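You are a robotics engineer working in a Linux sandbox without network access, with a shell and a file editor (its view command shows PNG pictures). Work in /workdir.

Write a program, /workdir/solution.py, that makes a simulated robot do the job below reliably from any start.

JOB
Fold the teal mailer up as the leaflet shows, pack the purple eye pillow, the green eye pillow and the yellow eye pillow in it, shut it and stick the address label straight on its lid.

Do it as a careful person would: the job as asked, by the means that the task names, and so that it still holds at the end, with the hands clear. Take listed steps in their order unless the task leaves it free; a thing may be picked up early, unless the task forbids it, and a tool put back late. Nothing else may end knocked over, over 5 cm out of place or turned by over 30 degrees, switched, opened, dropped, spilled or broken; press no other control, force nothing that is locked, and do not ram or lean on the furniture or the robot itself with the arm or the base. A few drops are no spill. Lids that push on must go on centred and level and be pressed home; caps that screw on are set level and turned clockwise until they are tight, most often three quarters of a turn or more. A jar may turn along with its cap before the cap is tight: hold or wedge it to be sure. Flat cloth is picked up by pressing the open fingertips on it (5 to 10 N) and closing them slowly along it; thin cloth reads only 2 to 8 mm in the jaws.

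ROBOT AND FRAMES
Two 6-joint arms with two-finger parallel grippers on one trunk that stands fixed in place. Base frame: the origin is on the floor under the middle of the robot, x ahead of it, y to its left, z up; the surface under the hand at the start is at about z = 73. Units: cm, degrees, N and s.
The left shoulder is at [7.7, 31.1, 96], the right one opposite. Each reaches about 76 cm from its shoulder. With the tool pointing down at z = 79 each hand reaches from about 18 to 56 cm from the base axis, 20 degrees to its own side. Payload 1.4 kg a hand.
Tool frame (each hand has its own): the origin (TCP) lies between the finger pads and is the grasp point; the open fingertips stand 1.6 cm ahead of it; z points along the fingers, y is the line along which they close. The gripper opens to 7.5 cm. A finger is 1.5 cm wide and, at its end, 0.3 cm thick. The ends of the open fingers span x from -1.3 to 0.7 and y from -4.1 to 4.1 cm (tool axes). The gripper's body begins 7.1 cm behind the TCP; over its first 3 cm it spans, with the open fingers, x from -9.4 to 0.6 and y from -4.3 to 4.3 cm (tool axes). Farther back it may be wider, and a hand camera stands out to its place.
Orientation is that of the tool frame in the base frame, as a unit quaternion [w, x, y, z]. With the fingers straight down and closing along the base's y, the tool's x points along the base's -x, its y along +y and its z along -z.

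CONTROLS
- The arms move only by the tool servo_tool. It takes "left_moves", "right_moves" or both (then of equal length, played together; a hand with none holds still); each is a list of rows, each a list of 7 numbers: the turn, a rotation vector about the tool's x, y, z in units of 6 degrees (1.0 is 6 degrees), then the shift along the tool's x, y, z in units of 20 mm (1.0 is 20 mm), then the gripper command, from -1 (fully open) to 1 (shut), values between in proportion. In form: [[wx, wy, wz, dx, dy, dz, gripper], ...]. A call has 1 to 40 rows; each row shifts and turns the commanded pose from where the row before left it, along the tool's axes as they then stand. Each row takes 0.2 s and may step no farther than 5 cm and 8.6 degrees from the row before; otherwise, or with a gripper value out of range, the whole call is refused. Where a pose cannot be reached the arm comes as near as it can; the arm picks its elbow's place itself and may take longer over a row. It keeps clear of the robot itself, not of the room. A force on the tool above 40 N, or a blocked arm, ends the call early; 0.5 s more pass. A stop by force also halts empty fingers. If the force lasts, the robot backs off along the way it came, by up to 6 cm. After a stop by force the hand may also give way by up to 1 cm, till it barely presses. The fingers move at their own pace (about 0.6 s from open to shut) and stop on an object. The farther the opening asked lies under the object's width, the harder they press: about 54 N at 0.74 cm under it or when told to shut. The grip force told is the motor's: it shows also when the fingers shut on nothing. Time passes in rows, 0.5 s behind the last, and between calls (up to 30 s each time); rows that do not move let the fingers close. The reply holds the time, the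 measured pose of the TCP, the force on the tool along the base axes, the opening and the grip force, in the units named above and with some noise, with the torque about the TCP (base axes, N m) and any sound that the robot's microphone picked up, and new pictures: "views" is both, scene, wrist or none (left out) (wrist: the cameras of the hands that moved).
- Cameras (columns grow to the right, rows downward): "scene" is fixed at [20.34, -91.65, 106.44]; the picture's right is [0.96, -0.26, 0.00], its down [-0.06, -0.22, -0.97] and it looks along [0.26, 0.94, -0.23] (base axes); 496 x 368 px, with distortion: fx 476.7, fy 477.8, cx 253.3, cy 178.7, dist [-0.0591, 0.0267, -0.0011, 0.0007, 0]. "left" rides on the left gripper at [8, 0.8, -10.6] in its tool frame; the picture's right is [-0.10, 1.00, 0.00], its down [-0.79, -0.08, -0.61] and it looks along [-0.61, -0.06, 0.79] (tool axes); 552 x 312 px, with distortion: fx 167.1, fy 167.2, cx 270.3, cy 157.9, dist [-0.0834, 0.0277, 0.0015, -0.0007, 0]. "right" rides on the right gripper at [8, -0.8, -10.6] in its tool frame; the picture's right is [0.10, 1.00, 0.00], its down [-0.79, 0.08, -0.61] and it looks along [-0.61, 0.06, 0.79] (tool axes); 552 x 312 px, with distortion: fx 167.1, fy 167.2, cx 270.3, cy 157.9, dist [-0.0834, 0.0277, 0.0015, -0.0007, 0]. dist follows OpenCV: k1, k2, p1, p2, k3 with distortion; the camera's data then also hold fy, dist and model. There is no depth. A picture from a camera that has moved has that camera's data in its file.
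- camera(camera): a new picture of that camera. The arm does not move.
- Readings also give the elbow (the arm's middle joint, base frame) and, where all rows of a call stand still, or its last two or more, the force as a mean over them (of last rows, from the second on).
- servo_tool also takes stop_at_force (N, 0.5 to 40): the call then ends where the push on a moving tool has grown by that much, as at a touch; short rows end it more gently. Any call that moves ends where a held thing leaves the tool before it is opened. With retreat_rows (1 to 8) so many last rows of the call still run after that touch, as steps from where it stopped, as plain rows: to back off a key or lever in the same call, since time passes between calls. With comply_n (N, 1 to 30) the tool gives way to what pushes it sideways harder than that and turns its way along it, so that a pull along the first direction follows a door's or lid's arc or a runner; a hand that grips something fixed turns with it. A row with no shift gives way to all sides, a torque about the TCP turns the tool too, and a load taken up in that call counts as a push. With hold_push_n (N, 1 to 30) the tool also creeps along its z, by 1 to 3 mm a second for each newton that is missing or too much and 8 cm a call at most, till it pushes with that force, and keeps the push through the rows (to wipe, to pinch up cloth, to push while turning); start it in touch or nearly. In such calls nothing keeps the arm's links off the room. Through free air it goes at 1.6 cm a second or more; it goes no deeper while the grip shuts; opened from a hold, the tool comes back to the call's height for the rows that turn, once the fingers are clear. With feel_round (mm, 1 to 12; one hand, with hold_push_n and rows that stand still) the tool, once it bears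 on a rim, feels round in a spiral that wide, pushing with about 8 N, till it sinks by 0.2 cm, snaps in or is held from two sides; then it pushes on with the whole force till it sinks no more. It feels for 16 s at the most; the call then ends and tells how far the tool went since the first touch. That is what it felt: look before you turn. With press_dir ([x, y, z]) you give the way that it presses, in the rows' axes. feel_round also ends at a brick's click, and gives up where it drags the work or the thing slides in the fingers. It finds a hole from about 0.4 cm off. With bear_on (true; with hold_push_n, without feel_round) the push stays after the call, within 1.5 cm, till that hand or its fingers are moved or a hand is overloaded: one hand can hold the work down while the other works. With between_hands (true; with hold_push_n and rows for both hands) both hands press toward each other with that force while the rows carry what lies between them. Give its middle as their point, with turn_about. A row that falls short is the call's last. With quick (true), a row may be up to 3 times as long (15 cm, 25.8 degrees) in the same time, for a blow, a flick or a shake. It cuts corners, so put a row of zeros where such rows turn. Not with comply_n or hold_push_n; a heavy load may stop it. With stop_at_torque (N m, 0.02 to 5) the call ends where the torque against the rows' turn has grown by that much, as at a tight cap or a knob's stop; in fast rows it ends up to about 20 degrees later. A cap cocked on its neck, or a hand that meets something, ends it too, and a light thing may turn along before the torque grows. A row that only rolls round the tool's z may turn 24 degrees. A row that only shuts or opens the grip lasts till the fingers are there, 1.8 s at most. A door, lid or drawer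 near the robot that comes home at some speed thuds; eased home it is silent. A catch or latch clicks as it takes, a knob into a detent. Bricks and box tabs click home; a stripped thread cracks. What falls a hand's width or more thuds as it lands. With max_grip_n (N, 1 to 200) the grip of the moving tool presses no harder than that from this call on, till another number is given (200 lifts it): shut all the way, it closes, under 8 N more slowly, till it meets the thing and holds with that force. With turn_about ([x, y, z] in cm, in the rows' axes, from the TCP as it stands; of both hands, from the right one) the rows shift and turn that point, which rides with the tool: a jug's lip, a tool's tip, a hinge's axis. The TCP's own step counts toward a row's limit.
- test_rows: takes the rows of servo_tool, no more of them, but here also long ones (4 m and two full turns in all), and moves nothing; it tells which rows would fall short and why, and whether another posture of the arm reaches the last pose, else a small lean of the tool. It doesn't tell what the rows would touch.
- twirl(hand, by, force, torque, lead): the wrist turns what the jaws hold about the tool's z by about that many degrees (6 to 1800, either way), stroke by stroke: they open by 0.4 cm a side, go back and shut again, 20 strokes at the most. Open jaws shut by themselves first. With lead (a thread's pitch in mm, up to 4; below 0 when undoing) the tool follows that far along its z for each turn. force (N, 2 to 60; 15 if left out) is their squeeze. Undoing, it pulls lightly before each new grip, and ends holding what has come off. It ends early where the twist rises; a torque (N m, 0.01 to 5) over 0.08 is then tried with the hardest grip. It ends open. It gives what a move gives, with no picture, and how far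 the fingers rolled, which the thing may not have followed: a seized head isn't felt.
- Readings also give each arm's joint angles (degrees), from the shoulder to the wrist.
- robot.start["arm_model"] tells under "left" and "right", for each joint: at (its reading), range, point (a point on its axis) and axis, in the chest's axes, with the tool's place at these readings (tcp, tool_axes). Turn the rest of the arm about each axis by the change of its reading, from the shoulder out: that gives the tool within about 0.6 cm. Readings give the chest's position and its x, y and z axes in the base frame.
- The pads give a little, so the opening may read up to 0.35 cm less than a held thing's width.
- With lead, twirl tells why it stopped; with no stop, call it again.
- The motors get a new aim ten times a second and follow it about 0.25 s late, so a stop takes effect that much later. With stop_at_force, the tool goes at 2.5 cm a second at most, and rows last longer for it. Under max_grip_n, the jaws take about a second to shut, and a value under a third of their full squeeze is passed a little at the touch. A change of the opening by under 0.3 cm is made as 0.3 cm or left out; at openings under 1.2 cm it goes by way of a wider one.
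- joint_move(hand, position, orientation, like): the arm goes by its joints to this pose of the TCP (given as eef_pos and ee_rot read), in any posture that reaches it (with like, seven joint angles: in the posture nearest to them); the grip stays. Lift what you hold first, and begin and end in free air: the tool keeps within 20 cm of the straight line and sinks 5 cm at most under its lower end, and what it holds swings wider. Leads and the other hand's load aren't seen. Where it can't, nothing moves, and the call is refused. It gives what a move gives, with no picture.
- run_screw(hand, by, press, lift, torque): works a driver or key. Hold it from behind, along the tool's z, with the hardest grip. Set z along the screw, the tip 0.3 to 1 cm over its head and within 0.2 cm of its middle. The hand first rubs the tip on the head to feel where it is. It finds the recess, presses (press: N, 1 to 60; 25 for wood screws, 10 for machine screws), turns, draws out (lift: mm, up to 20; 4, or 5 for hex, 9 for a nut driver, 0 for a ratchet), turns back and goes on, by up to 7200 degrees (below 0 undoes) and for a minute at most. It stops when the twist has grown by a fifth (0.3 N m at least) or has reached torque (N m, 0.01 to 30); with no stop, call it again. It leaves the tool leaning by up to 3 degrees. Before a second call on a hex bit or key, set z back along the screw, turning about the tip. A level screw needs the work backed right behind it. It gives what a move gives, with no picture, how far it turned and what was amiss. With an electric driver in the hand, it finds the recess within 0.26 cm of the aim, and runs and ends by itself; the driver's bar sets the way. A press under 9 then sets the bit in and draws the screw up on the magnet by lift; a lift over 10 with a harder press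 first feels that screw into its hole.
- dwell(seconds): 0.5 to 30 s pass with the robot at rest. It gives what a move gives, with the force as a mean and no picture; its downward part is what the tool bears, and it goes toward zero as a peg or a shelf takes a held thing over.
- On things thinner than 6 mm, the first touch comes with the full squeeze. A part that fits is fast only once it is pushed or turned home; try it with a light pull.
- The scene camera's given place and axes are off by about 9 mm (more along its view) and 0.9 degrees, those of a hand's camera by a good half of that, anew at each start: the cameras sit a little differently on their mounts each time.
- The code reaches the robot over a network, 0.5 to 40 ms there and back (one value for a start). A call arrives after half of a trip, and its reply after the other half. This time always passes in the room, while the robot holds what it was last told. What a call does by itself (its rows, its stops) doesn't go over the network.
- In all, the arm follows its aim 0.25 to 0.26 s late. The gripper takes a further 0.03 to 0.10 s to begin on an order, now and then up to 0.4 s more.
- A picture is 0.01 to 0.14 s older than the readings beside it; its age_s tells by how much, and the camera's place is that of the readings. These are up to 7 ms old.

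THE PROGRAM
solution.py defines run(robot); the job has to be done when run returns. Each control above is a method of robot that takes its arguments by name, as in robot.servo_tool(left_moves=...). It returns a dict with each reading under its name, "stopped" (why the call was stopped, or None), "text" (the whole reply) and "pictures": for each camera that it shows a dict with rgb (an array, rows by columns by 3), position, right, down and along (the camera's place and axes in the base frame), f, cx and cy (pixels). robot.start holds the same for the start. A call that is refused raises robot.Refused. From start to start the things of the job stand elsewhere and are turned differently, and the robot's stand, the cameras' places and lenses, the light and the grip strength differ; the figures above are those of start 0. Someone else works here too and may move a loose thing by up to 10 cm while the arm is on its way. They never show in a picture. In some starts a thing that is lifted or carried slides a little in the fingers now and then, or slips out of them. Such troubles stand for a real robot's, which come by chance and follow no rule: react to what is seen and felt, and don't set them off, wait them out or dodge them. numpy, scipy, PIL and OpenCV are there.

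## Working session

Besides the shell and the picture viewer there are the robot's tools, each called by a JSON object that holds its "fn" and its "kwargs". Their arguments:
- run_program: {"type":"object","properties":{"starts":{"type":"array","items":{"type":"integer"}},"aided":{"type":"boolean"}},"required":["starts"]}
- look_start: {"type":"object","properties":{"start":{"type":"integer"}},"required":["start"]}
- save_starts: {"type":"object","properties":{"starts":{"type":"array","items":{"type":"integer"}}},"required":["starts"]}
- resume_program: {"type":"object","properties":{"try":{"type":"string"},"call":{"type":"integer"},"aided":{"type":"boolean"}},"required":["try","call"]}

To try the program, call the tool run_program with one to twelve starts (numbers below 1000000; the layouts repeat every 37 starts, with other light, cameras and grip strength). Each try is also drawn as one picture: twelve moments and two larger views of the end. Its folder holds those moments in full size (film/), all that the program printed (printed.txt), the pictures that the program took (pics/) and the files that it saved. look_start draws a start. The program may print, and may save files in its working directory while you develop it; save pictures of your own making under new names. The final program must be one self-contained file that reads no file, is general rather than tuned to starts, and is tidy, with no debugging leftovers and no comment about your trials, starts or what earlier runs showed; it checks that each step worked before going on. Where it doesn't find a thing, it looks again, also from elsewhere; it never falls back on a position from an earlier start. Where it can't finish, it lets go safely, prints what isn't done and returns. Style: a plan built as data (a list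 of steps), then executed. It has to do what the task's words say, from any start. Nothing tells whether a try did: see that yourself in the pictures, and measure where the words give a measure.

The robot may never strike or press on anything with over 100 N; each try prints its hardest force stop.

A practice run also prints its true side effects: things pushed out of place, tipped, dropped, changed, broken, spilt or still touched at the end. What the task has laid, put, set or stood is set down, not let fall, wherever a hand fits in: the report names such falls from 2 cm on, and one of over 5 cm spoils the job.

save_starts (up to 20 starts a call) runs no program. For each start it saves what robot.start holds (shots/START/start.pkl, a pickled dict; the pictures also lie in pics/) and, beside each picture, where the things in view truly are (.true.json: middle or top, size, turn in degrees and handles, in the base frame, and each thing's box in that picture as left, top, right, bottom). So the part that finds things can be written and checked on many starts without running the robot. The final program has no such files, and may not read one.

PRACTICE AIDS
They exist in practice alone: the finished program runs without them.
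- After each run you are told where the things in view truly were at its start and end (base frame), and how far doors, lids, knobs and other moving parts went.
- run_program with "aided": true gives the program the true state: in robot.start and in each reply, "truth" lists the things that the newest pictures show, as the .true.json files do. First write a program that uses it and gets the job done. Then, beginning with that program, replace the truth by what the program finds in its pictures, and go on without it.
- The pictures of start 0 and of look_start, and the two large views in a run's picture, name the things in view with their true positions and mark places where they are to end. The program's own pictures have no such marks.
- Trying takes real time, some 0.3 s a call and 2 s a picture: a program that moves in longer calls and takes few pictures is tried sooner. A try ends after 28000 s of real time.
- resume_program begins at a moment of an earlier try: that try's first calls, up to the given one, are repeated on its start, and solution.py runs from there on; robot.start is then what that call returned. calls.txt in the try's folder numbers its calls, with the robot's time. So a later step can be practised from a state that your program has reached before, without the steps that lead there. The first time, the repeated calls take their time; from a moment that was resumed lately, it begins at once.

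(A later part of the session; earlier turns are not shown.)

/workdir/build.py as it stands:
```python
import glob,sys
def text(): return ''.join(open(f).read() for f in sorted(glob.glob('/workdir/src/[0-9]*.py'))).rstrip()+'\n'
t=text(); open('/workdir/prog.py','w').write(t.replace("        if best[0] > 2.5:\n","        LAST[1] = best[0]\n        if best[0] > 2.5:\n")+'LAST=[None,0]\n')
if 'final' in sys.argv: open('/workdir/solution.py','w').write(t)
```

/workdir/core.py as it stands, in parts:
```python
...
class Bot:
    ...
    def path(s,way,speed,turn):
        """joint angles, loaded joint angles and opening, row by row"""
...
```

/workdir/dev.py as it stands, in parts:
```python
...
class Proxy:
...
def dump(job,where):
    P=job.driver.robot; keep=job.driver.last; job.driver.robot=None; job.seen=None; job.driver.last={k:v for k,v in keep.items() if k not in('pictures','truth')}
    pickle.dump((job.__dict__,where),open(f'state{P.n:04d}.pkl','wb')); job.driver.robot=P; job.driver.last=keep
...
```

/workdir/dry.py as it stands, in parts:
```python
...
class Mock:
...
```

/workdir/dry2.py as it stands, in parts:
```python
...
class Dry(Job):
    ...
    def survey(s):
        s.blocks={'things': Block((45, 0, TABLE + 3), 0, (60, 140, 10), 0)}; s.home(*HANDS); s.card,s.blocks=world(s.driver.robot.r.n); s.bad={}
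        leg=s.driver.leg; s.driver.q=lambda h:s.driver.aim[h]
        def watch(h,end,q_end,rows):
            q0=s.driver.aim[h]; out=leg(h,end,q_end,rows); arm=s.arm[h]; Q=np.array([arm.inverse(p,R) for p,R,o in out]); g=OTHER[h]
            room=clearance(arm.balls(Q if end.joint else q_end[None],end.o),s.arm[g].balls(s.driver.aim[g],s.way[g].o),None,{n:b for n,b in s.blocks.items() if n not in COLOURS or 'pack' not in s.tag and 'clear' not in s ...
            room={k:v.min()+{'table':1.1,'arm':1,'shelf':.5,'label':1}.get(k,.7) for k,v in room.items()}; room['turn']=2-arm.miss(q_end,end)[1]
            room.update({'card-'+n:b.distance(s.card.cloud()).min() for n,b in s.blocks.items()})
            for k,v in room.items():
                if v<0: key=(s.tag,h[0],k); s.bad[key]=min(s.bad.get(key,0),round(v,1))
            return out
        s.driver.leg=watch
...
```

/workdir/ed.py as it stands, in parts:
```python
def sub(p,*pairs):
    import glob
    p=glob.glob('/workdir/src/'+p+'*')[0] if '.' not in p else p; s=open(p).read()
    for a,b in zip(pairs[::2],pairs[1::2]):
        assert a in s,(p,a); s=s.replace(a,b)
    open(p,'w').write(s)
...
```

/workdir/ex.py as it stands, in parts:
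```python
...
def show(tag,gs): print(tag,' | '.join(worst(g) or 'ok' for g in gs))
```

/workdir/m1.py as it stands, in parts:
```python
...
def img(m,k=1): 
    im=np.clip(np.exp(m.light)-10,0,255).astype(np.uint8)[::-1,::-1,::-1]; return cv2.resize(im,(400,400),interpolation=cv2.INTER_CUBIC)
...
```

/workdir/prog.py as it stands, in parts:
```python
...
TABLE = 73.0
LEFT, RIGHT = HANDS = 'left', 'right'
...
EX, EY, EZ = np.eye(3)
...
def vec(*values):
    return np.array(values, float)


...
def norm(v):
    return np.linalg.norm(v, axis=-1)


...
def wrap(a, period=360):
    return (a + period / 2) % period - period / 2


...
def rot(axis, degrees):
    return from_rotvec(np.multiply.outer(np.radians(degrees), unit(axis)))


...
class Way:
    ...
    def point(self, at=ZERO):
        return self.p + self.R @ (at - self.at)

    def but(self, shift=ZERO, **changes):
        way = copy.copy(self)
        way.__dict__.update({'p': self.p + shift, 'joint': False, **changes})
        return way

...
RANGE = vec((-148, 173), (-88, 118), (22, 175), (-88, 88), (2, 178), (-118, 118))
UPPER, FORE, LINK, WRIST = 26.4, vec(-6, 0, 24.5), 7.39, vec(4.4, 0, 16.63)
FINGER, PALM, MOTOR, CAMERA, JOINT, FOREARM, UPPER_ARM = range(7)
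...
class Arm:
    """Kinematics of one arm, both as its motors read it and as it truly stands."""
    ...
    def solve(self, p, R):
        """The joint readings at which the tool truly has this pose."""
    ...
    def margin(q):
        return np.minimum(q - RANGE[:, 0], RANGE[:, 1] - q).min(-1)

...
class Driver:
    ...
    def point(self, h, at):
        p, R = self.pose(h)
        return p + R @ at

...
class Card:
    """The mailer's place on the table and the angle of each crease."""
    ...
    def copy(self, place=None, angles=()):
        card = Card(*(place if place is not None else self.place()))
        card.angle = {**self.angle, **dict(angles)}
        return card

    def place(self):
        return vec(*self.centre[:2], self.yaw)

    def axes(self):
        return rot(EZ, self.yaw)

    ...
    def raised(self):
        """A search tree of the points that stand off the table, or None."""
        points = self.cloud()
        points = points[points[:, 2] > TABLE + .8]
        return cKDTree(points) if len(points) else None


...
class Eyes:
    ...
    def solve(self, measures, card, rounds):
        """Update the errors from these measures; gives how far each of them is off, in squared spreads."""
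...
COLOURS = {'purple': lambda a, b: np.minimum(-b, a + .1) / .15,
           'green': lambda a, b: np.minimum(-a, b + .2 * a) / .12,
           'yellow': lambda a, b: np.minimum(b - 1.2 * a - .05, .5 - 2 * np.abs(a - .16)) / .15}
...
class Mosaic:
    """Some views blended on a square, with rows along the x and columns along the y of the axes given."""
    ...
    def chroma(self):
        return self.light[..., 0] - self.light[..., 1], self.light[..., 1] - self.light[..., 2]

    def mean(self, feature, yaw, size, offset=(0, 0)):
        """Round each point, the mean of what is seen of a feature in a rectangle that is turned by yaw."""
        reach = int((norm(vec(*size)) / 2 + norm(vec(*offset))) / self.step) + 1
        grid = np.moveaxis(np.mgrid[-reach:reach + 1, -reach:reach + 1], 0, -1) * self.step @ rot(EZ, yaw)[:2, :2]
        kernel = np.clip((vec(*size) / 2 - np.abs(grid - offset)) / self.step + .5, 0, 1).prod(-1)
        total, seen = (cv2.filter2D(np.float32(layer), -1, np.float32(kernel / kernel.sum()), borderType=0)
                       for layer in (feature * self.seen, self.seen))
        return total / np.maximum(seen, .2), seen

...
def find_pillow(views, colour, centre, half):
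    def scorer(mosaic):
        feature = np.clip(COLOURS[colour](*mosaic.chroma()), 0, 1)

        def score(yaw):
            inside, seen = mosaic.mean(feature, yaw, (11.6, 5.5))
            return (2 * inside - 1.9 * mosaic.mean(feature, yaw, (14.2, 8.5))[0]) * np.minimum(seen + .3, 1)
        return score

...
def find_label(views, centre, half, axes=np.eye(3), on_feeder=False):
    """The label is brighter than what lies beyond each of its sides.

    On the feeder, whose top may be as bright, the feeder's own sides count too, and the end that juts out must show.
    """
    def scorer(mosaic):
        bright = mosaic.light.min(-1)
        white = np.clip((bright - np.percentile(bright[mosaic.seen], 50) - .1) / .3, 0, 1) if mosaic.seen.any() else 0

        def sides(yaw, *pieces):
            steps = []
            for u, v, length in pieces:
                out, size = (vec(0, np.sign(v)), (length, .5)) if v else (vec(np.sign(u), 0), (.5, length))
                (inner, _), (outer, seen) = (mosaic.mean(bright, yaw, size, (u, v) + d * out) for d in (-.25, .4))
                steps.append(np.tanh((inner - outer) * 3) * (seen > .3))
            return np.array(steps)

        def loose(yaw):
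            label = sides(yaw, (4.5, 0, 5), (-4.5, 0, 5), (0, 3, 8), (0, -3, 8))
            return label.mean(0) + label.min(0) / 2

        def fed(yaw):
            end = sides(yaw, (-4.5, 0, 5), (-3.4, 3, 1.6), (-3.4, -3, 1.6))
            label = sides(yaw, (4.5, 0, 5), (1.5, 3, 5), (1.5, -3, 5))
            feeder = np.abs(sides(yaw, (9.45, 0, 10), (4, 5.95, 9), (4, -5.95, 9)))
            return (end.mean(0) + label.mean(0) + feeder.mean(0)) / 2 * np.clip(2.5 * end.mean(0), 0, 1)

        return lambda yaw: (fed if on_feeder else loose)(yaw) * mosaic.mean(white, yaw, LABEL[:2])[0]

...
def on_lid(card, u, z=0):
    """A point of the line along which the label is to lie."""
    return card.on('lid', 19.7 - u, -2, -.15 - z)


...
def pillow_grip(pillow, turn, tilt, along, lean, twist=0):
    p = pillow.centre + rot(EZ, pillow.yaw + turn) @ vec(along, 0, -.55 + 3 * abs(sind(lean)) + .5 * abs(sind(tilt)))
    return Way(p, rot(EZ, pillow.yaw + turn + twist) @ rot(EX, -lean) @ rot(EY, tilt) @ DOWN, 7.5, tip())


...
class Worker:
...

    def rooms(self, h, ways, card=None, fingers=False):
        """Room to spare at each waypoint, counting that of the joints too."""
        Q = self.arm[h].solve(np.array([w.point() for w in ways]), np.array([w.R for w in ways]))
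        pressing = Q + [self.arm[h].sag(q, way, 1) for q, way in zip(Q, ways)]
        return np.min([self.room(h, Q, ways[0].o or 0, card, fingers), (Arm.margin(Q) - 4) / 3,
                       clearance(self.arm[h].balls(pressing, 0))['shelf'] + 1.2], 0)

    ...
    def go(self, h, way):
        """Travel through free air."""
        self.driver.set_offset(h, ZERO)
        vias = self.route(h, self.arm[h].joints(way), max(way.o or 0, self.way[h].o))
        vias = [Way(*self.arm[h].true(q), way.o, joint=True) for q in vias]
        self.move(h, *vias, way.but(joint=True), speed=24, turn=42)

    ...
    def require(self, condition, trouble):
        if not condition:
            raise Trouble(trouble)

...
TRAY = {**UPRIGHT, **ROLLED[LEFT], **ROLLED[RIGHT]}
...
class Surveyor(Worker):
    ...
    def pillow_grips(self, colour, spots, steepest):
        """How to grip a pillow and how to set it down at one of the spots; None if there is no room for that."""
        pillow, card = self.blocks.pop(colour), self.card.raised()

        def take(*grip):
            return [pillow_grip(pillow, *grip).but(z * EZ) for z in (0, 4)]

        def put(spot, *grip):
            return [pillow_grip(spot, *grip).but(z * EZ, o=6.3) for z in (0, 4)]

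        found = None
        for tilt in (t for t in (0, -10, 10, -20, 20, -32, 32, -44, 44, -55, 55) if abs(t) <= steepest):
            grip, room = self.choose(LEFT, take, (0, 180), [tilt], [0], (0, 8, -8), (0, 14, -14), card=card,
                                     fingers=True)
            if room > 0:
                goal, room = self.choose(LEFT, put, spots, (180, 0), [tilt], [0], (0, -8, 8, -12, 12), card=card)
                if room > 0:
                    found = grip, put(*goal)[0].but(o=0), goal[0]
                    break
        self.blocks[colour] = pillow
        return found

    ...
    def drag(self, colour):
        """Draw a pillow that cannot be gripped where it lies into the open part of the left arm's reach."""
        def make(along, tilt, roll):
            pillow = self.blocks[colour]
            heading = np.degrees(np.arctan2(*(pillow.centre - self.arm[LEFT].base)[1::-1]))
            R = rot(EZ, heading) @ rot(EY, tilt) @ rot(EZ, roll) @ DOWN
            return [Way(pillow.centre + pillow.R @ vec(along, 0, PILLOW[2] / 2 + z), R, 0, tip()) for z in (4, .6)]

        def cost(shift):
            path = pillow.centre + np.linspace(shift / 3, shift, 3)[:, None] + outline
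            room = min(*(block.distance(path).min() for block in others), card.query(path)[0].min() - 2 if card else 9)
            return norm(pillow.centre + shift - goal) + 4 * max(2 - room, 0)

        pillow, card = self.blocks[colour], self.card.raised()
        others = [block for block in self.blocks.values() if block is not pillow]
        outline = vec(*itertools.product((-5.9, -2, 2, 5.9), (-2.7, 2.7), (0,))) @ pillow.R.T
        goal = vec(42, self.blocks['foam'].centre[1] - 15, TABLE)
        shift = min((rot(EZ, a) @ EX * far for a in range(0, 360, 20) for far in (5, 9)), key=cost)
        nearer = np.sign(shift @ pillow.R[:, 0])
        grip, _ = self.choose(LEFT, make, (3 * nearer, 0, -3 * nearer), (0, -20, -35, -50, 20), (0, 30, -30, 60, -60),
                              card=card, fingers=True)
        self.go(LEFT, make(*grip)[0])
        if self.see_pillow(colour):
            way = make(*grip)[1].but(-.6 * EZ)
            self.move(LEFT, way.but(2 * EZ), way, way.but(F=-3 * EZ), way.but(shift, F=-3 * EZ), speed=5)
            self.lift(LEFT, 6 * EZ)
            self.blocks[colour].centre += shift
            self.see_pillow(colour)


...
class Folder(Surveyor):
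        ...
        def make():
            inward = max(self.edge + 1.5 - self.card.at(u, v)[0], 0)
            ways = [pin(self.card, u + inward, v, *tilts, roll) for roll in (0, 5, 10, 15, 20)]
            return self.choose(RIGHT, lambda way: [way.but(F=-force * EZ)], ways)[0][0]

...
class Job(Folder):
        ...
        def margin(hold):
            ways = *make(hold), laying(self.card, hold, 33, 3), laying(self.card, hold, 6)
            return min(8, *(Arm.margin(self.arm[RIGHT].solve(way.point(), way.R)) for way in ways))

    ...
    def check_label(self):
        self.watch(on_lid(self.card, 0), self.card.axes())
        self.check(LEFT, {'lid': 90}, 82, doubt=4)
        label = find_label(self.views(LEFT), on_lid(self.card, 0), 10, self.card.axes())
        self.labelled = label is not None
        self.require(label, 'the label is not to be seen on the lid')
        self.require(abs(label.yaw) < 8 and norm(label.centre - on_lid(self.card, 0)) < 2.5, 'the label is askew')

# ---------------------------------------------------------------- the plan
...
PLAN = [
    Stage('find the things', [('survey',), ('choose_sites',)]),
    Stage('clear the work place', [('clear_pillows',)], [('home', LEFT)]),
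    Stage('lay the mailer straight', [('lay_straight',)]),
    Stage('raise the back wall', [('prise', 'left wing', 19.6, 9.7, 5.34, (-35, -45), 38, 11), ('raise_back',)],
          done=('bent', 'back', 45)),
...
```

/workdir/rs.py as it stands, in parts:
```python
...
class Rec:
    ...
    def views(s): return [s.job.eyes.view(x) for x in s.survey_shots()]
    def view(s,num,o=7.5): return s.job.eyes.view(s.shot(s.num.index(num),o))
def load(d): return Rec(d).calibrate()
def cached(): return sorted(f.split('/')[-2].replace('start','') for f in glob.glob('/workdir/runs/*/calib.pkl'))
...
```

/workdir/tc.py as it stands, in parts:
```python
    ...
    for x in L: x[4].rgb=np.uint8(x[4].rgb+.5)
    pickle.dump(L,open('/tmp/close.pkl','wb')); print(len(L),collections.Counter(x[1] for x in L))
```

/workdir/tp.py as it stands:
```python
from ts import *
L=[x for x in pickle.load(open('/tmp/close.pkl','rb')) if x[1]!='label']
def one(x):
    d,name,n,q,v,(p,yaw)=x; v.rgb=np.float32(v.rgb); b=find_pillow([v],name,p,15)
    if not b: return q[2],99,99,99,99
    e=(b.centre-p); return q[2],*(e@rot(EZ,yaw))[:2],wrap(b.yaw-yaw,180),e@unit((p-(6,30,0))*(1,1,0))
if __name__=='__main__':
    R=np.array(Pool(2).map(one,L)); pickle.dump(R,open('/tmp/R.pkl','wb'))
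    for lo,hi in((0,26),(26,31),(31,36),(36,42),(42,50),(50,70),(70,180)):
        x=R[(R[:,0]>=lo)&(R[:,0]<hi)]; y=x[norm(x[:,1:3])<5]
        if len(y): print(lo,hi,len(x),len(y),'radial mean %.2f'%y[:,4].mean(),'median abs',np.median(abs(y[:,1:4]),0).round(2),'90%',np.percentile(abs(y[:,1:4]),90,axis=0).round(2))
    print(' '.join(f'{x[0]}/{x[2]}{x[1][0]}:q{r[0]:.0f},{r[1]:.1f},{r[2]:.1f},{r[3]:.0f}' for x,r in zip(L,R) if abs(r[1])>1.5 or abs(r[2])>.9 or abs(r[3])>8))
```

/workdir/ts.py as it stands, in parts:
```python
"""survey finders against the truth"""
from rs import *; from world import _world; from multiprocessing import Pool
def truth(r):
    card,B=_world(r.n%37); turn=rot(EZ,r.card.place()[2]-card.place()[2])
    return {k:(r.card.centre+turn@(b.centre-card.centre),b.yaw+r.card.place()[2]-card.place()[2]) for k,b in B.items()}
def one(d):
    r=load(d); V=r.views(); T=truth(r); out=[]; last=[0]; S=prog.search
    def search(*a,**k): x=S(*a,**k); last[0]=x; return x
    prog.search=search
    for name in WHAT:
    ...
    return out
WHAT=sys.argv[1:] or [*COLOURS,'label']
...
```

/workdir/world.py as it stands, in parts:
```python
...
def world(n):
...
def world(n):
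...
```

```bash
cd /workdir && cat ed.py; grep -n "def pillow_grip" -A10 src/7a_poses.py; grep -n "def label_hold" -A40 src/7a_poses.py; PYTHONPATH=. python3 - <<'E'
from ed import *
sub('6_things',"""        feature = np.clip(COLOURS[colour](*mosaic.chroma()), 0, 1)

""","""        band = cv2.getStructuringElement(cv2.MORPH_ELLIPSE, (2 * int(1.3 / mosaic.step) + 1,) * 2)
        feature = cv2.morphologyEx(np.clip(COLOURS[colour](*mosaic.chroma()), 0, 1), cv2.MORPH_CLOSE, band)

""")
E
python3 build.py; python3 tp.py
```

```text
def sub(p,*pairs):
    import glob
    p=glob.glob('/workdir/src/'+p+'*')[0] if '.' not in p else p; s=open(p).read()
    for a,b in zip(pairs[::2],pairs[1::2]):
        assert a in s,(p,a); s=s.replace(a,b)
    open(p,'w').write(s)
def between(p,a,b,new):
    import glob
    p=glob.glob('/workdir/src/'+p+'*')[0] if '.' not in p else p; s=open(p).read(); i=s.index(a); j=s.index(b,i+1) if b else len(s); open(p,'w').write(s[:i]+new+s[j:])
228:def pillow_grip(pillow, turn, tilt, along, lean, twist=0):
229-    p = pillow.centre + rot(EZ, pillow.yaw + turn) @ vec(along, 0, -.55 + 3 * abs(sind(lean)) + .5 * abs(sind(tilt)))
230-    return Way(p, rot(EZ, pillow.yaw + turn + twist) @ rot(EX, -lean) @ rot(EY, tilt) @ DOWN, 7.5, tip())
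231-
232-
233-def pillow_balls(pillow, way):
234-    """Balls that fill a pillow, in the frame of the tool that has gripped it."""
235-    points = pillow.centre + vec(*itertools.product((-5, -2.5, 2.5, 5), (-1.8, 1.8), (0,))) @ pillow.R.T
236-    return np.c_[(points - way.point()) @ way.R, np.full((len(points), 2), (.9, FINGER))]
237-
238-
191:def label_hold(swing):
192-    """How the fingers hold the label: their swing from its long side, and their place along and across it."""
193-    return swing, -3.2, -swing / 40
194-
195-
196-def label_grip(label, hold, o=0):
197-    """The end of the label that hangs over its feeder, between the fingers."""
198-    swing, along, across = hold
199-    return level_pinch(label.centre + label.R @ vec(along, across, 0), label.yaw + swing, 30, o)
200-
201-
202-def on_lid(card, u, z=0):
203-    """A point of the line along which the label is to lie."""
204-    return card.on('lid', 19.7 - u, -2, -.15 - z)
205-
206-
207-def laying(card, hold, a, z=0):
208-    """The held end of the label, which leans by a degrees and whose far end is z above the lid."""
209-    swing, along, across = hold
210-    p = on_lid(card, 4.5 - (4.5 - along) * cosd(a), (4.5 - along) * sind(a) + z) + card.towards(0, across)
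211-    return level_pinch(p, card.yaw + swing, np.clip(a - 3, 22, 30), 0)
212-
213-
214-def showing(card):
215-    """The held label, with its face to the left hand."""
216-    return level_pinch(card.at(-3, -3, 15), 60, 28, 0)
217-
218-
219-def watching(point, axes, slant, roll):
220-    """The left hand's camera looks at a point from 19 cm, about along the z of these axes."""
221-    return Way(point, axes @ rot(EY, slant) @ rot(EZ, roll) @ rot(EY, -16) @ DOWN, 7.5, vec(2.8, .8, 7.7))
222-
223-
224-def on_label(card, u, *tilts):
225-    return Way(on_lid(card, u), card.ori(*tilts), 0, tip())
226-
227-
228-def pillow_grip(pillow, turn, tilt, along, lean, twist=0):
229-    p = pillow.centre + rot(EZ, pillow.yaw + turn) @ vec(along, 0, -.55 + 3 * abs(sind(lean)) + .5 * abs(sind(tilt)))
230-    return Way(p, rot(EZ, pillow.yaw + turn + twist) @ rot(EX, -lean) @ rot(EY, tilt) @ DOWN, 7.5, tip())
231-
0 26 12 12 radial mean 0.03 median abs [0.65 0.32 0.47] 90% [2.07 1.01 0.96]
26 31 17 17 radial mean -0.24 median abs [0.53 0.67 0.96] 90% [2.21 1.67 3.6 ]
31 36 4 4 radial mean 0.05 median abs [0.71 0.17 0.66] 90% [0.91 1.02 9.19]
36 42 3 3 radial mean -0.29 median abs [0.29 0.2  0.64] 90% [0.41 0.41 0.7 ]
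42 50 10 10 radial mean -0.17 median abs [0.29 0.34 0.87] 90% [0.5  0.6  1.53]
50 70 20 20 radial mean 0.10 median abs [0.28 0.17 0.81] 90% [0.66 0.34 1.61]
70 180 134 133 radial mean 0.12 median abs [0.41 0.17 0.63] 90% [0.72 0.4  1.6 ]
097_3/509y:q23,3.2,-0.3,2 097_9/87y:q33,0.1,1.4,1 106_40/91y:q24,-0.3,-1.0,-0 106_47/461y:q27,-1.0,-1.9,-0 106_50/88g:q26,2.4,1.5,-1 106_60/528g:q27,-0.8,-1.1,1 124_28/89y:q25,-1.9,-1.2,0 134_131/389p:q145,99.0,99.0,99 134_32/65y:q25,2.1,0.5,-1 137_206/96y:q32,-0.6,0.1,-13 137_211/91y:q30,-2.0,-0.4,1 139_223/369y:q29,-0.6,1.4,-0 139_228/78y:q30,-4.2,-1.1,-3 139_229/369y:q28,0.5,1.1,0 139_245/452g:q26,2.1,-3.3,-7
```

```bash
cd /workdir && cat > mk.py <<'E'
"""cache survey mosaics"""
from ts import *
def one(d):
    f=f'/tmp/mos/{d}.pkl'
    if os.path.exists(f): return
    r=load(d); V=r.views(); T=truth(r); M={'label':Mosaic(V,vec(50,-36,80.5),30,.4),'fine':Mosaic(V,T['label'][0],12,.125),'pillows':Mosaic(V,vec(44,22,TABLE+.9),38,.4)}
    for m in M.values(): m.light=np.float32(m.light); m.points=np.float32(m.points)
    pickle.dump((M,T),open(f,'wb'))
if __name__=='__main__':
    os.makedirs('/tmp/mos',exist_ok=True); Pool(2).map(one,cached()[::-1],1)
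E
(timeout 900 python3 mk.py > /tmp/mk.log 2>&1 &) ; python3 - <<'E'
from m1 import *
L=[x for x in pickle.load(open('/tmp/close.pkl','rb')) if x[1]=='label']
T=[]
for d,name,n,q,v,(p,yaw) in L[:48]:
    v.rgb=np.float32(v.rgb); m=Mosaic([v],p+rot(EZ,yaw)@vec(2.5,0,0),10,.125,rot(EZ,yaw)); im=cv2.resize(img(m),(200,200),interpolation=cv2.INTER_AREA); cv2.putText(im,d,(3,14),0,.45,(0,255,255),1); T.append(im)
T+=[T[0]*0]*(-len(T)%8); cv2.imwrite('v/a.png',np.vstack([np.hstack(T[i:i+8]) for i in range(0,len(T),8)]))
E
```

```text
(no output)
```

View /workdir/v/a.png

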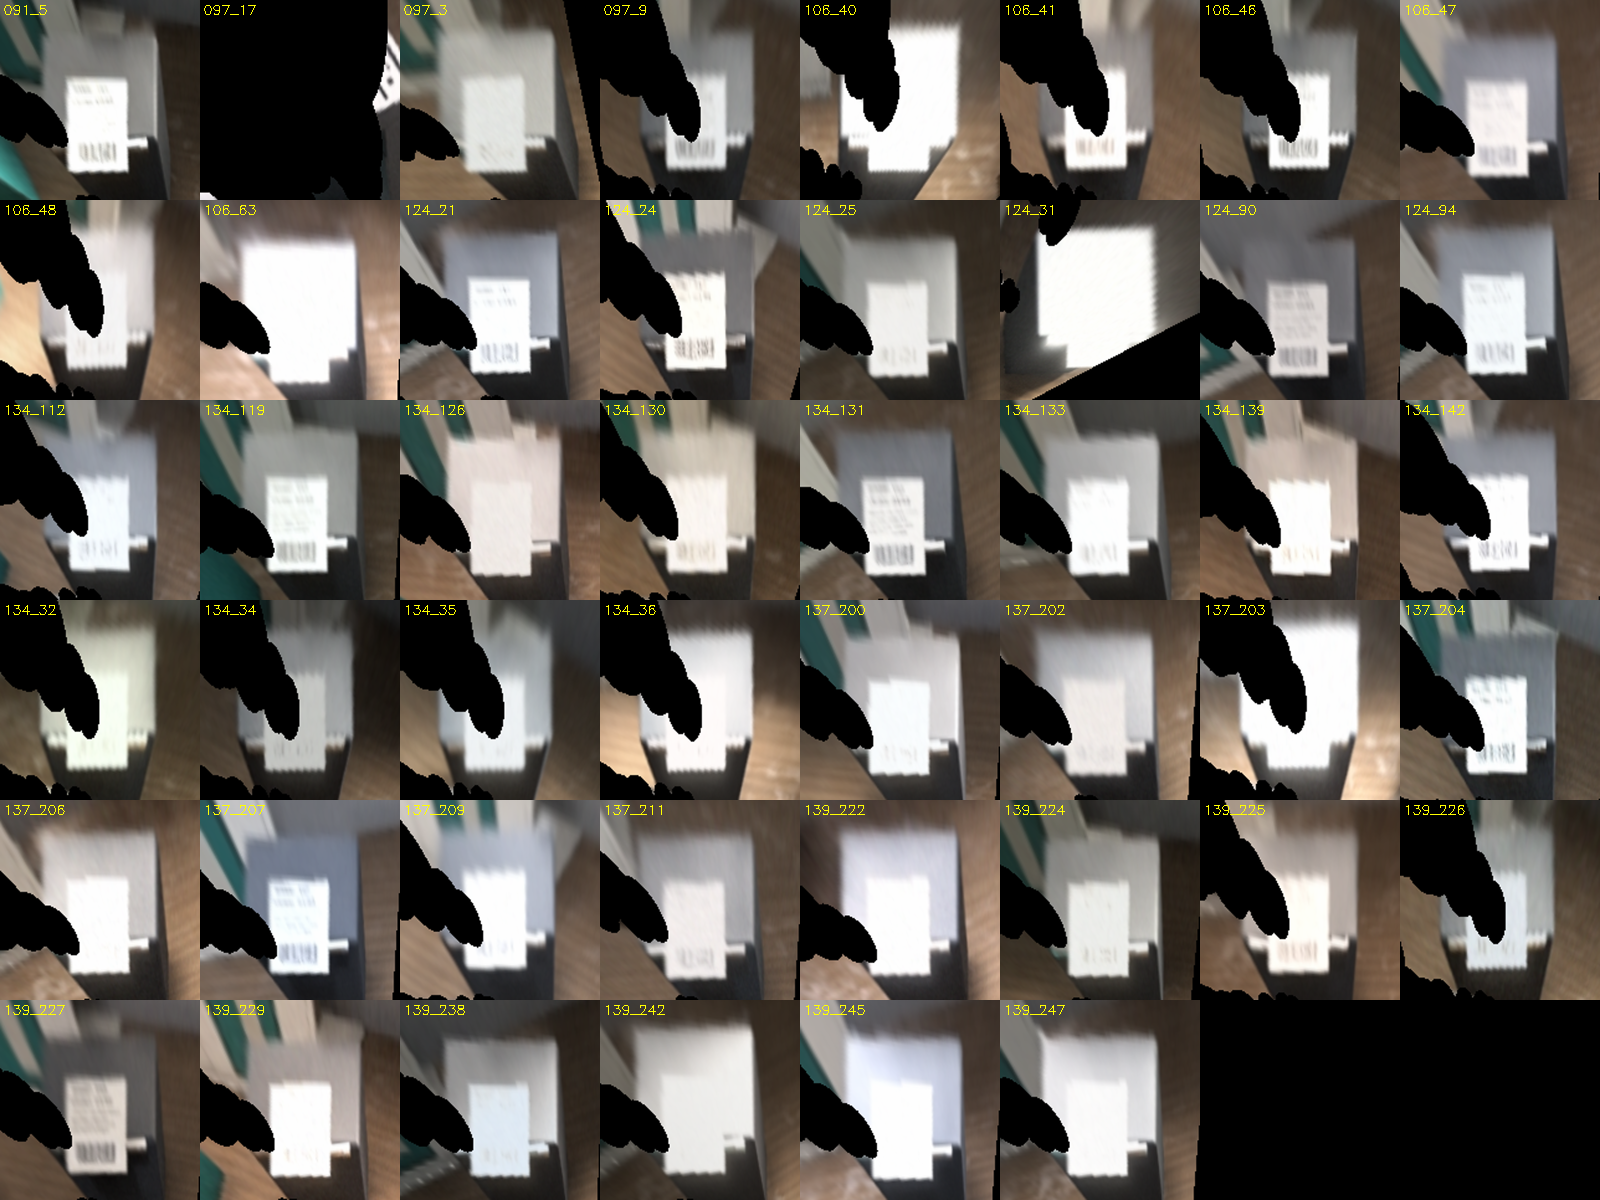

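```bash
cd /workdir && cat dryall.sh; PYTHONPATH=. python3 - <<'E'
from ed import *
sub('7b_moves','''    def rooms(self, h, ways, card=None, fingers=False):
        """Room to spare at each waypoint, counting that of the joints too."""''','''    def rooms(self, h, ways, card=None, fingers=False, elbow=0):
        """Room to spare at each waypoint, counting that of the joints too, and the least bend asked of the elbow."""''',
'''(Arm.margin(Q) - 4) / 3,
''','''(Arm.margin(Q) - 4) / 3, (Q[:, 2] - elbow) / 6,
''')
sub('2_arms',"UPPER, FORE,","SURE_ELBOW = 38  # with the elbow straighter than this, the hand is far from where it is read\nUPPER, FORE,")
sub('8a_survey',"""        pillow, card = self.blocks.pop(colour), self.card.raised()

        def take(*grip):
            return [pillow_grip(pillow, *grip).but(z * EZ) for z in (0, 4)]
""","""        pillow, limits = self.blocks.pop(colour), {'card': self.card.raised(), 'elbow': SURE_ELBOW}

        def take(*grip):
            return [pillow_grip(pillow, *grip).but(z * EZ) for z in (0, 4, 7)]
""","""(0, 14, -14), card=card,
                                     fingers=True)""","""(0, 14, -14), fingers=True, **limits)""",
"(0, -8, 8, -12, 12), card=card)","(0, -8, 8, -12, 12), **limits)",
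"""                              card=card, fingers=True)
        self.go(LEFT, make(*grip)[0])""","""                              card=card, fingers=True, elbow=SURE_ELBOW)
        self.go(LEFT, make(*grip)[0])""")
sub('dry2.py',"s.card,s.blocks=world(s.driver.robot.r.n); s.bad={}","s.card,s.blocks=world(s.driver.robot.r.n); s.bad={}; s.edge=s.blocks['foam'].centre[0]-15")
E
python3 build.py; awk 'length>120' prog.py; ls /tmp/mos | wc -l; cat /tmp/mk.log
```

```text
export OMP_NUM_THREADS=1; cd /workdir
(python3 dry2.py $(seq 0 2 36) > /tmp/d0.txt &  python3 dry2.py $(seq 1 2 35) > /tmp/d1.txt; wait); cat /tmp/d0.txt /tmp/d1.txt | sed "s/take_label r label -[0-9.]*//; s/[0-9]*s [0-9]*c [0-9]*p [0-9]*cpu//; s/(\[[^)]*))//g" | grep -v '| *$' | cut -c1-420
            grip, room = self.choose(LEFT, take, (0, 180), [tilt], [0], (0, 8, -8), (0, 14, -14), fingers=True, **limits)
18
```

```bash
cd /workdir && PYTHONPATH=. python3 - <<'E'
from ed import *
sub('8a_survey',"""(0, 14, -14), fingers=True, **limits)""","""(0, 14, -14), fingers=True,
                                     **limits)""")
sub('6_things',"""    On the feeder, whose top may be as bright, the feeder's own sides count too, and the end that juts out must show.
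""","""    On the feeder, whose top may be as bright, the feeder's own sides count too, the end that juts out must show,
    and the top must be less warm in colour than the table.
""","""        bright = mosaic.light.min(-1)
        white = np.clip((bright - np.percentile(bright[mosaic.seen], 50) - .1) / .3, 0, 1) if mosaic.seen.any() else 0
""","""        bright, warm = mosaic.light.min(-1), sum(mosaic.chroma())
        white = np.clip((bright - mosaic.usual(bright, 50) - .1) / .3, 0, 1)
        grey = np.clip((mosaic.usual(warm, 80) - warm - .1) / .15, 0, 1)
""","""            return (end.mean(0) + label.mean(0) + feeder.mean(0)) / 2 * np.clip(2.5 * end.mean(0), 0, 1)
""","""            likely = np.clip(2.5 * end.mean(0), 0, 1) * mosaic.mean(grey, yaw, (11, 10), (3.2, 0))[0] ** 2
            return (end.mean(0) + label.mean(0) + feeder.mean(0)) / 2 * likely
""","""    def mean(self, feature, yaw, size, offset=(0, 0)):""","""    def usual(self, feature, percent):
        return np.percentile(feature[self.seen], percent) if self.seen.any() else 0

    def mean(self, feature, yaw, size, offset=(0, 0)):""")
E
python3 build.py
cat > tl.py <<'E'
"""label scorer on cached survey mosaics: score at the truth against the best elsewhere"""
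from ts import *
def scorer_of(fn,*a,**k):
    got=[]; S=prog.search
    def fake(views,centre,half,scorer,yaws,axes=None): got.append((scorer,yaws)); return vec(0,0,0),0,0
    prog.search=fake; fn(*a,**k); prog.search=S; return got[0]
def judge(m,scorer,yaws,t):
    f=scorer(m); S=np.array([f(y) for y in yaws]); near=(norm(m.points[...,:2]-t[0][:2])<2)[None]&(abs(wrap(yaws-t[1],180))<10)[:,None,None]
    return S[near].max(),S[:,norm(m.points[...,:2]-t[0][:2])>4].max()
def one(d):
    M,T=pickle.load(open(f'/tmp/mos/{d}.pkl','rb'))
    return [judge(M['label'],*scorer_of(find_label,[],0,0,on_feeder=True),T[w]) if w=='label' else judge(M['pillows'],*scorer_of(find_pillow,[],w,0,0),T[w]) for w in WHAT]
if __name__=='__main__':
    D=[d for d in cached() if os.path.exists(f'/tmp/mos/{d}.pkl')]; R=np.array(Pool(2).map(one,D))
    for j,w in enumerate(WHAT):
        x=R[:,j]; print(w,len(D),'median',np.median(x,0).round(2),' '.join(f'{D[i]}:{x[i,0]:.2f}/{x[i,1]:.2f}' for i in np.argsort(x[:,0]/x[:,1])[:8]))
E
time python3 tl.py label
```

```text
label 30 median [1.11 0.46] 137_211:1.19/0.74 134_34:0.71/0.42 134_35:1.06/0.58 139_227:1.06/0.52 137_203:0.81/0.38 137_204:1.02/0.48 139_247:1.12/0.52 137_200:1.02/0.47
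real	0m47.133s
user	0m45.183s
sys	0m0.249s
```

```bash
cd /workdir && cat > tq.py <<'E'
from ts import *
L=[x for x in pickle.load(open('/tmp/close.pkl','rb')) if x[1]=='label' and x[0]!='097_17']
def one(x):
    d,name,n,q,v,(p,yaw)=x; v.rgb=np.float32(v.rgb); last=[0]; S=prog.search
    def search(*a,**k): x=S(*a,**k); last[0]=x; return x
    prog.search=search; find_label([v],p,15,on_feeder=True); prog.search=S; c,y,sc=last[0]
    return sc,*((c-p)@rot(EZ,yaw))[:2],wrap(y-yaw,180)
if __name__=='__main__':
    R=np.array(Pool(2).map(one,L)); print('median',np.median(abs(R),0).round(2),'max',abs(R).max(0).round(2))
    print(' '.join(f'{x[0]}:{r[0]:.2f},{r[1]:.1f},{r[2]:.1f},{r[3]:.0f}' for x,r in zip(L,R) if r[0]<.7 or abs(r[1])>.9 or abs(r[2])>.7 or abs(r[3])>3))
E
time python3 tq.py; ls /tmp/mos | wc -l
```

```text
median [1.13 0.2  0.25 0.86] max [1.32 1.1  0.66 4.65]
106_63:0.89,-1.1,0.1,-1 124_31:0.84,0.6,0.4,4 134_130:1.01,-0.1,0.2,-3 134_131:1.26,-0.1,0.6,5 134_139:1.07,0.0,0.0,-4 137_204:1.26,0.1,0.4,-3 139_224:1.24,-0.4,0.2,-3 139_247:1.05,-0.4,0.3,-3
76
real	1m11.688s
user	1m38.538s
sys	0m2.142s
```

```bash
cd /workdir && PYTHONPATH=. python3 - <<'E'
from ed import *
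sub('8c_finish',"""        self.labelled = label is not None
        self.require(label, 'the label is not to be seen on the lid')
        self.require(abs(label.yaw) < 8 and norm(label.centre - on_lid(self.card, 0)) < 2.5, 'the label is askew')
""","""        off = norm(label.centre - on_lid(self.card, 0)) if label else np.inf
        self.labelled = off < 5
        self.require(self.labelled, 'the label is not to be seen on the lid')
        self.require(abs(label.yaw) < 8 and off < 2.5, 'the label is askew')
""")
E
python3 build.py; time python3 tl.py label purple green yellow; python3 - <<'E'
from rs import *
r=load('139_223'); card=Card(46.7+r.card.centre[0]-40.3,2.3+r.card.centre[1]-2.3,12.5).copy(angles={**TRAY,'lid':90})
for n in (565,610):
    v=r.view(n); b=find_label([v],on_lid(card,0),10,card.axes()); print(b and (b.centre-on_lid(card,0),b.yaw))
W=[r.view(n,3) for n in (523,525,527,529)]; b=find_label(W,vec(50,-36,80.5),30,on_feeder=True); print(b.centre,b.yaw)
E
```

```text
label 76 median [1.18 0.45] 137_211:1.19/0.74 134_34:0.71/0.42 097_13:1.10/0.64 124_31:0.97/0.53 134_35:1.06/0.58 091_12:0.90/0.49 097_11:1.04/0.56 106_50:1.24/0.65
purple 76 median [0.75 0.55] 137_200:0.48/0.41 106_46:0.63/0.53 124_29:0.63/0.53 097_14:0.67/0.56 134_142:0.74/0.61 106_48:0.56/0.46 137_201:0.70/0.57 139_226:0.73/0.59
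green 76 median [0.72 0.54] 097_17:0.69/0.60 139_242:0.68/0.59 137_204:0.64/0.55 124_21:0.68/0.57 091_5:0.66/0.55 106_41:0.73/0.60 124_29:0.66/0.53 097_4:0.72/0.58
yellow 76 median [0.78 0.48] 134_32:0.56/0.45 091_5:0.70/0.54 137_206:0.74/0.56 097_7:0.61/0.45 097_4:0.66/0.49 080_30:0.72/0.53 134_126:0.72/0.52 139_222:0.75/0.53
(array([  4.8204169 , -12.50304287,   0.        ]), np.float64(83.0))
(array([  3.3993767 , -12.79247291,   0.        ]), np.float64(-49.0))
[ 50.    -31.725  80.5  ] 25.0
real	1m3.669s
user	1m59.477s
sys	0m0.652s
```

```bash
cd /workdir && time sh dryall.sh
```

```text
0  34,-6,8 41,-6,0 39,0,0 41,-6,0 [45 27]>[44 33]90 [33 30]>[35 33]90   | clear_pillows l card-leaflet -0.2; home l l card-leaflet -0.2; lay_straight l card-leaflet -0.2; lay_straight r card-leaflet -0.2; pack y l route -0.9; fold_wing l l turn -0.1; 
2  37,-2,0 41,-2,0 41,0,0 41,0,0 [41 22]>[44 38]90 [56 19]>[52 36]90   | fold_tuck l turn -7.7; start_wing l l turn -1.6; fold_wing l l turn -2.7; fold_wing r r label -0.3; off_wing r r label -0.2; 
4  37,0,0 41,0,0 41,2,0 41,2,0 [44 32]>[44 43]90 [33 31]>[52 41]90 [59 31]>[35 43]90   | fold_wing l l turn -0.3; 
6  37,-2,0 41,-2,0 41,2,0 41,-2,0 [60 18]>[52 38]90 [65 34]>[44 38]90   | fold_tuck l turn -7.7; start_wing l l turn -1.6; fold_wing l l turn -2.8; 
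8  32,0,8 41,2,0 39,12,0 41,0,0 [52 29]>[52 46]90 [38 41]>[44 46]90 drag[22 42]   | fold_tuck l turn -7.2; fold_wing l l turn -0.2; fold_wing r r label -0.6; off_wing r r label -0.6; 
10  37,0,0 41,0,0 41,10,0 41,0,0 [32 34]>[35 43]90 [47 35]>[44 43]90   | start_wing l l turn -9.6; fold_wing l l turn -3.0; 
12  34,-6,8 41,-12,0 41,-8,0 41,-12,0 [32 20]>[35 28]90 [50 23]>[44 28]90 drag[65 18]   | fold_wing l l turn -0.1; 
14  37,-2,0 41,-2,0 41,-2,0 41,-2,0 [34 34]>[44 38]90 [69 22]>[35 38]90   | fold_tuck l turn -7.1; fold_wing l l turn -0.2; 
16  31,-8,8 41,-6,0 39,-2,0 41,-6,0 [39 28]>[44 31]90 [54 24]>[52 31]90   | fold_wing l l turn -0.1; 
18  37,0,0 41,0,0 39,8,0 41,0,0 [32 33]>[35 43]90 [44 34]>[44 43]90 [63 30]>[52 41]90   | clear_pillows l card-leaflet -0.2; home l l card-leaflet -0.2; lay_straight l card-leaflet -0.2; lay_straight r card-leaflet -0.2; fold_wing l l turn -1.0; 
20  31,2,8 39,4,0 39,12,-8 41,0,0 [35 36]>[52 41]90 [44 21]>[35 43]90 drag[22 36]   | raise_back l shelf -0.3; raise_back l turn -2.2; fold_wing l l turn -0.2; 
22  32,-8,8 41,-6,0 39,-2,0 41,-6,0 [45 31]>[44 31]90 [49 16]>[52 31]90   | fold_wing l l turn -1.0; 
24  37,-2,0 41,-2,0 41,-2,0 41,-2,0 [33 31]>[44 38]90 [50 23]>[35 38]90   | fold_wing l l turn -1.1; 
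26  34,-6,8 41,-12,0 39,-8,0 41,-12,0 [33 18]>[35 28]90 [46 15]>[44 28]90 drag[62 10] [55 16]>[52 26]90   | raise_back l yellow 0; fold_wing l l turn -0.1; 
28  35,-4,0 41,-6,0 41,-6,0 41,-6,0 [33 27]>[35 32]90 [45 30]>[44 33]90 [56 15]>[52 31]90   | fold_wing l l turn -0.1; 
30  35,0,0 41,0,0 39,4,-8 39,4,-8 [41 34]>[52 41]90 [61 28]>[44 42]90   | fold_tuck l turn -7.3; fold_wing l l turn -0.2; 
32  35,0,0 41,0,0 41,6,-8 41,6,-8 [42 41]>[52 36]90   | fold_wing l l turn -0.1; 
36  37,-2,0 41,-2,0 41,4,0 41,-2,0 [39 28]>[44 38]90 [55 23]>[52 36]90   | fold_wing l l turn -0.1; 
1  37,0,0 41,0,0 39,6,0 39,6,0 [28 29]>[35 48]90 [66 41]>[44 48]90   | fold_tuck l turn -7.0; fold_wing l l turn -0.1; fold_wing r r label -0.7; off_wing r r label -0.4; 
3  35,-4,0 41,-6,0 41,-4,-8 41,-4,-8 [56 21]>[52 31]90 [40 31]>[44 33]90 [26 18]>[35 30]90   | fold_tuck l turn -7.1; fold_wing l l turn -0.1; 
5  35,0,0 41,0,0 41,2,0 41,2,0 [44 36]>[44 43]90 [60 21]>[52 41]90   | fold_tuck l turn -7.7; start_wing l l turn -1.6; fold_wing l l turn -2.8; fold_wing r r label -0.5; off_wing r r label -0.6; 
7  35,0,0 41,0,0 39,4,0 39,4,0 [41 33]>[44 43]90   | fold_tuck l turn -7.1; fold_wing l l turn -0.2; fold_wing r r label -0.7; off_wing r r label -0.6; 
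9  37,-2,0 41,-2,0 41,-2,0 41,-2,0 [31 27]>[44 38]90 [47 26]>[52 36]90 [63 20]>[35 38]90   | fold_tuck l turn -7.0; fold_wing l l turn -0.2; 
11  35,0,0 41,0,0 41,8,0 41,0,0 [53 38]>[52 41]90 [39 34]>[44 43]90   | fold_wing l l turn -0.1; 
13  35,-4,0 41,-6,0 39,0,0 41,-6,0 [44 24]>[44 33]90 [57 20]>[52 31]90 [28 24]>[35 33]90   | clear_pillows l card-leaflet -0.2; clear_pillows l card-yellow -0.1; home l l card-leaflet -0.2; lay_straight l card-leaflet -0.2; lay_straight r card-leaflet -0.2; fold_wing l l turn -0.1; take_label r turn -4.3; 
15  37,0,0 41,0,0 41,8,0 41,0,0 [37 35]>[35 43]90 [51 31]>[44 43]90 [65 28]>[52 41]90   | clear_pillows l card-leaflet -0.2; home l l card-leaflet -0.2; lay_straight l card-leaflet -0.2; lay_straight r card-leaflet -0.2; fold_tuck l turn -7.5; start_wing l l turn -1.4; fold_wing l l turn -2.9; 
17  31,-8,8 41,-6,0 42,0,-16 41,-6,-8 [34 23]>[35 33]90 [23 20]>[52 31]90 [46 11]>[44 31]90   | fold_wing l l turn -0.1; 
21  37,0,0 41,0,0 41,8,0 41,0,0 [33 37]>[35 43]90 [48 39]>[44 43]90 drag[65 21] [58 27]>[52 41]90   | clear_pillows l card-yellow -0.2; start_wing l l turn -9.7; fold_wing l l turn -3.2; 
23  37,-4,8 41,-12,0 39,-8,0 41,-12,0 [38 26]>[44 28]90 [63 25]>[35 28]90 [65 11]>[52 28]90   | raise_back l yellow -0.1; fold_tuck l turn -7.2; fold_wing l l turn -0.2; 
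25  35,-4,0 41,-6,0 39,0,0 41,-6,0 [27 22]>[44 33]90 [54 22]>[52 31]90 [38 18]>[35 33]90   | fold_wing l l turn -1.0; 
27  37,0,0 41,0,0 41,4,0 41,4,0 [29 45]>[35 48]90 [45 41]>[44 48]90 [58 33]>[52 46]90   | fold_wing r r label -0.5; 
29  32,-8,8 41,-6,0 39,0,0 41,-6,0 [42 24]>[44 33]90 [54 29]>[52 31]90   | fold_wing l l turn -1.1; 
31  37,-2,0 41,-2,0 39,-2,0 39,-2,0 [32 33]>[35 33]90   | fold_wing l l turn -1.1; 
  TROUBLE pack y the left hand cannot reach
35  37,0,0 41,0,0 41,0,0 41,0,0 [36 43]>[35 43]90 [44 32]>[44 42]90   | fold_wing l l turn -0.2; 
real	3m45.220s
user	7m7.005s
sys	0m1.778s
```

```bash
cd /workdir && grep -A1 TROUBLE /tmp/d1.txt | cut -c1-400; grep -n "cannot reach" -B14 -A3 src/2_arms.py | cut -c1-130; python3 - <<'E'
from world import *
for n in (33,21,13):
    c,B=world(n); print(n,c.place(),{k:(b.centre[:2].round(0).tolist(),round(b.yaw)) for k,b in B.items() if k in (*COLOURS,'foam')})
E
```

```text
  TROUBLE pack y the left hand cannot reach
33 426s 209c 69p 9cpu 37,0,0 41,0,0 39,6,0 39,6,0 | 
205-            R = start.R @ from_rotvec(to_rotvec(start.R.T @ end.R) * t)
206-            Q = arm.nearest(start.point(end.at) * (1 - t) + end.p * t - R @ end.at, R, end.at)
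207-        lead = []
208-        for step in np.diff(Q, axis=0, prepend=[self.aim[h]]):
209-            self.lead[h] = np.clip(self.lead[h] + 1.5 * step, -PLAY, PLAY)
210-            lead.append(self.lead[h])
211-        self.way[h], self.aim[h] = end, q_end
212-        places, turns = arm.chain(Q + lead + self.trim[h] + arm.sag(Q, start, 1 - t) + arm.sag(Q, end, t))[:2]
213-        return [(p, R, end.o) for p, R in zip(places, turns)]
214-
215-    def goals(self, ways, speed, turn):
216-        ends = {h: [self.arm[h].joints(w) for w in ws] for h, ws in ways.items()}
217-        for h, ws in ways.items():
218-            if any((self.arm[h].miss(q, w) > vec(1.5, 25)).any() for q, w in zip(ends[h], ws)):
219:                raise Trouble(f'the {h} hand cannot reach')
220-        goals = {h: [] for h in ways}
221-        for i in range(len(next(iter(ways.values())))):
222-            seconds = .2
33 [36.3  3.8 17. ] {'purple': ([32.0, 41.0], 66), 'green': ([44.0, 46.0], -55), 'yellow': ([64.0, 37.0], -73), 'foam': ([42.0, 58.0], 0)}
21 [ 41.7   3.5 -20. ] {'purple': ([33.0, 37.0], -64), 'green': ([48.0, 39.0], -89), 'yellow': ([65.0, 21.0], 80), 'foam': ([42.0, 53.0], 0)}
13 [37.  -2.6 -7. ] {'purple': ([28.0, 24.0], -89), 'green': ([57.0, 20.0], -74), 'yellow': ([44.0, 24.0], -20), 'foam': ([37.0, 43.0], 0)}
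```

```bash
cd /workdir && cat > /tmp/dd.py <<'E'
import sys; sys.path.insert(0,'/workdir')
from dry2 import *; import traceback
os.chdir('/tmp/mock')
s=Dry(Proxy(Mock(33))); s.acts=[]
ch=s.choose
def choose(h,make,*c,**k):
    r=ch(h,make,*c,**k)
    if s.tag.startswith('pack y'): print(make.__name__,[x for x in r[0] if not isinstance(x,Block)],round(r[1],2),[s.arm[h].solve(w.point(),w.R).round(0)[2] for w in make(*r[0])])
    return r
s.choose=choose
try:
    for name,steps,after,_ in PLAN[:11]:
        for step,*args in steps+after: s.tag=' '.join([step]+[a[0] for a in args if isinstance(a,str)]); getattr(s,step)(*args)
except Trouble: print(traceback.format_exc()[-900:])
print(s.acts)
E
python3 /tmp/dd.py 2>&1 | cut -c1-150 | sed 's/np.float64//g' | tail -45
```

```text
take [0, 0, 0, 0, 0] -4.08 [(14.0), (14.0), (14.0)]
take [0, -10, 0, 0, 0] -4.08 [(14.0), (14.0), (14.0)]
take [180, 10, 0, 8, 14] -1.91 [(37.0), (34.0), (27.0)]
take [0, -20, 0, 0, 0] -4.08 [(14.0), (14.0), (14.0)]
take [180, 20, 0, 8, 14] 0.2 [(46.0), (44.0), (41.0)]
put [180, 20, 0, 0] 0.2 [(54.0), (50.0)]
olour, pillow_grip(self.blocks[colour], *grip), goal):
                                   ~~~~~~~~~~~~~~~~~^^^^^^^^^^^^^^^^^^^^^^^^^^^^^^^^^^^^^^^^^^^^^^^^^^^^^^^
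  File "/workdir/prog.py", line 1773, in carry_pillow
    self.move(LEFT, self.way[LEFT].but(self.way[LEFT].R[:, 2] * (-8 if walled else -4)), grip=200)
    ~~~~~~~~~^^^^^^^^^^^^^^^^^^^^^^^^^^^^^^^^^^^^^^^^^^^^^^^^^^^^^^^^^^^^^^^^^^^^^^^^^^^^^^^^^^^^^
  File "/workdir/prog.py", line 1390, in move
    self.driver.move({h: list(ways)}, **options)
    ~~~~~~~~~~~~~~~~^^^^^^^^^^^^^^^^^^^^^^^^^^^^
  File "/workdir/prog.py", line 376, in move
    goals = {h: g + g[-1:] * hold for h, g in self.goals(ways, speed, turn).items()}
                                              ~~~~~~~~~~^^^^^^^^^^^^^^^^^^^
  File "/workdir/prog.py", line 346, in goals
    raise Trouble(f'the {h} hand cannot reach')
prog.Trouble: the left hand cannot reach

['37,0,0 41,0,0 39,6,0 39,6,0']
```

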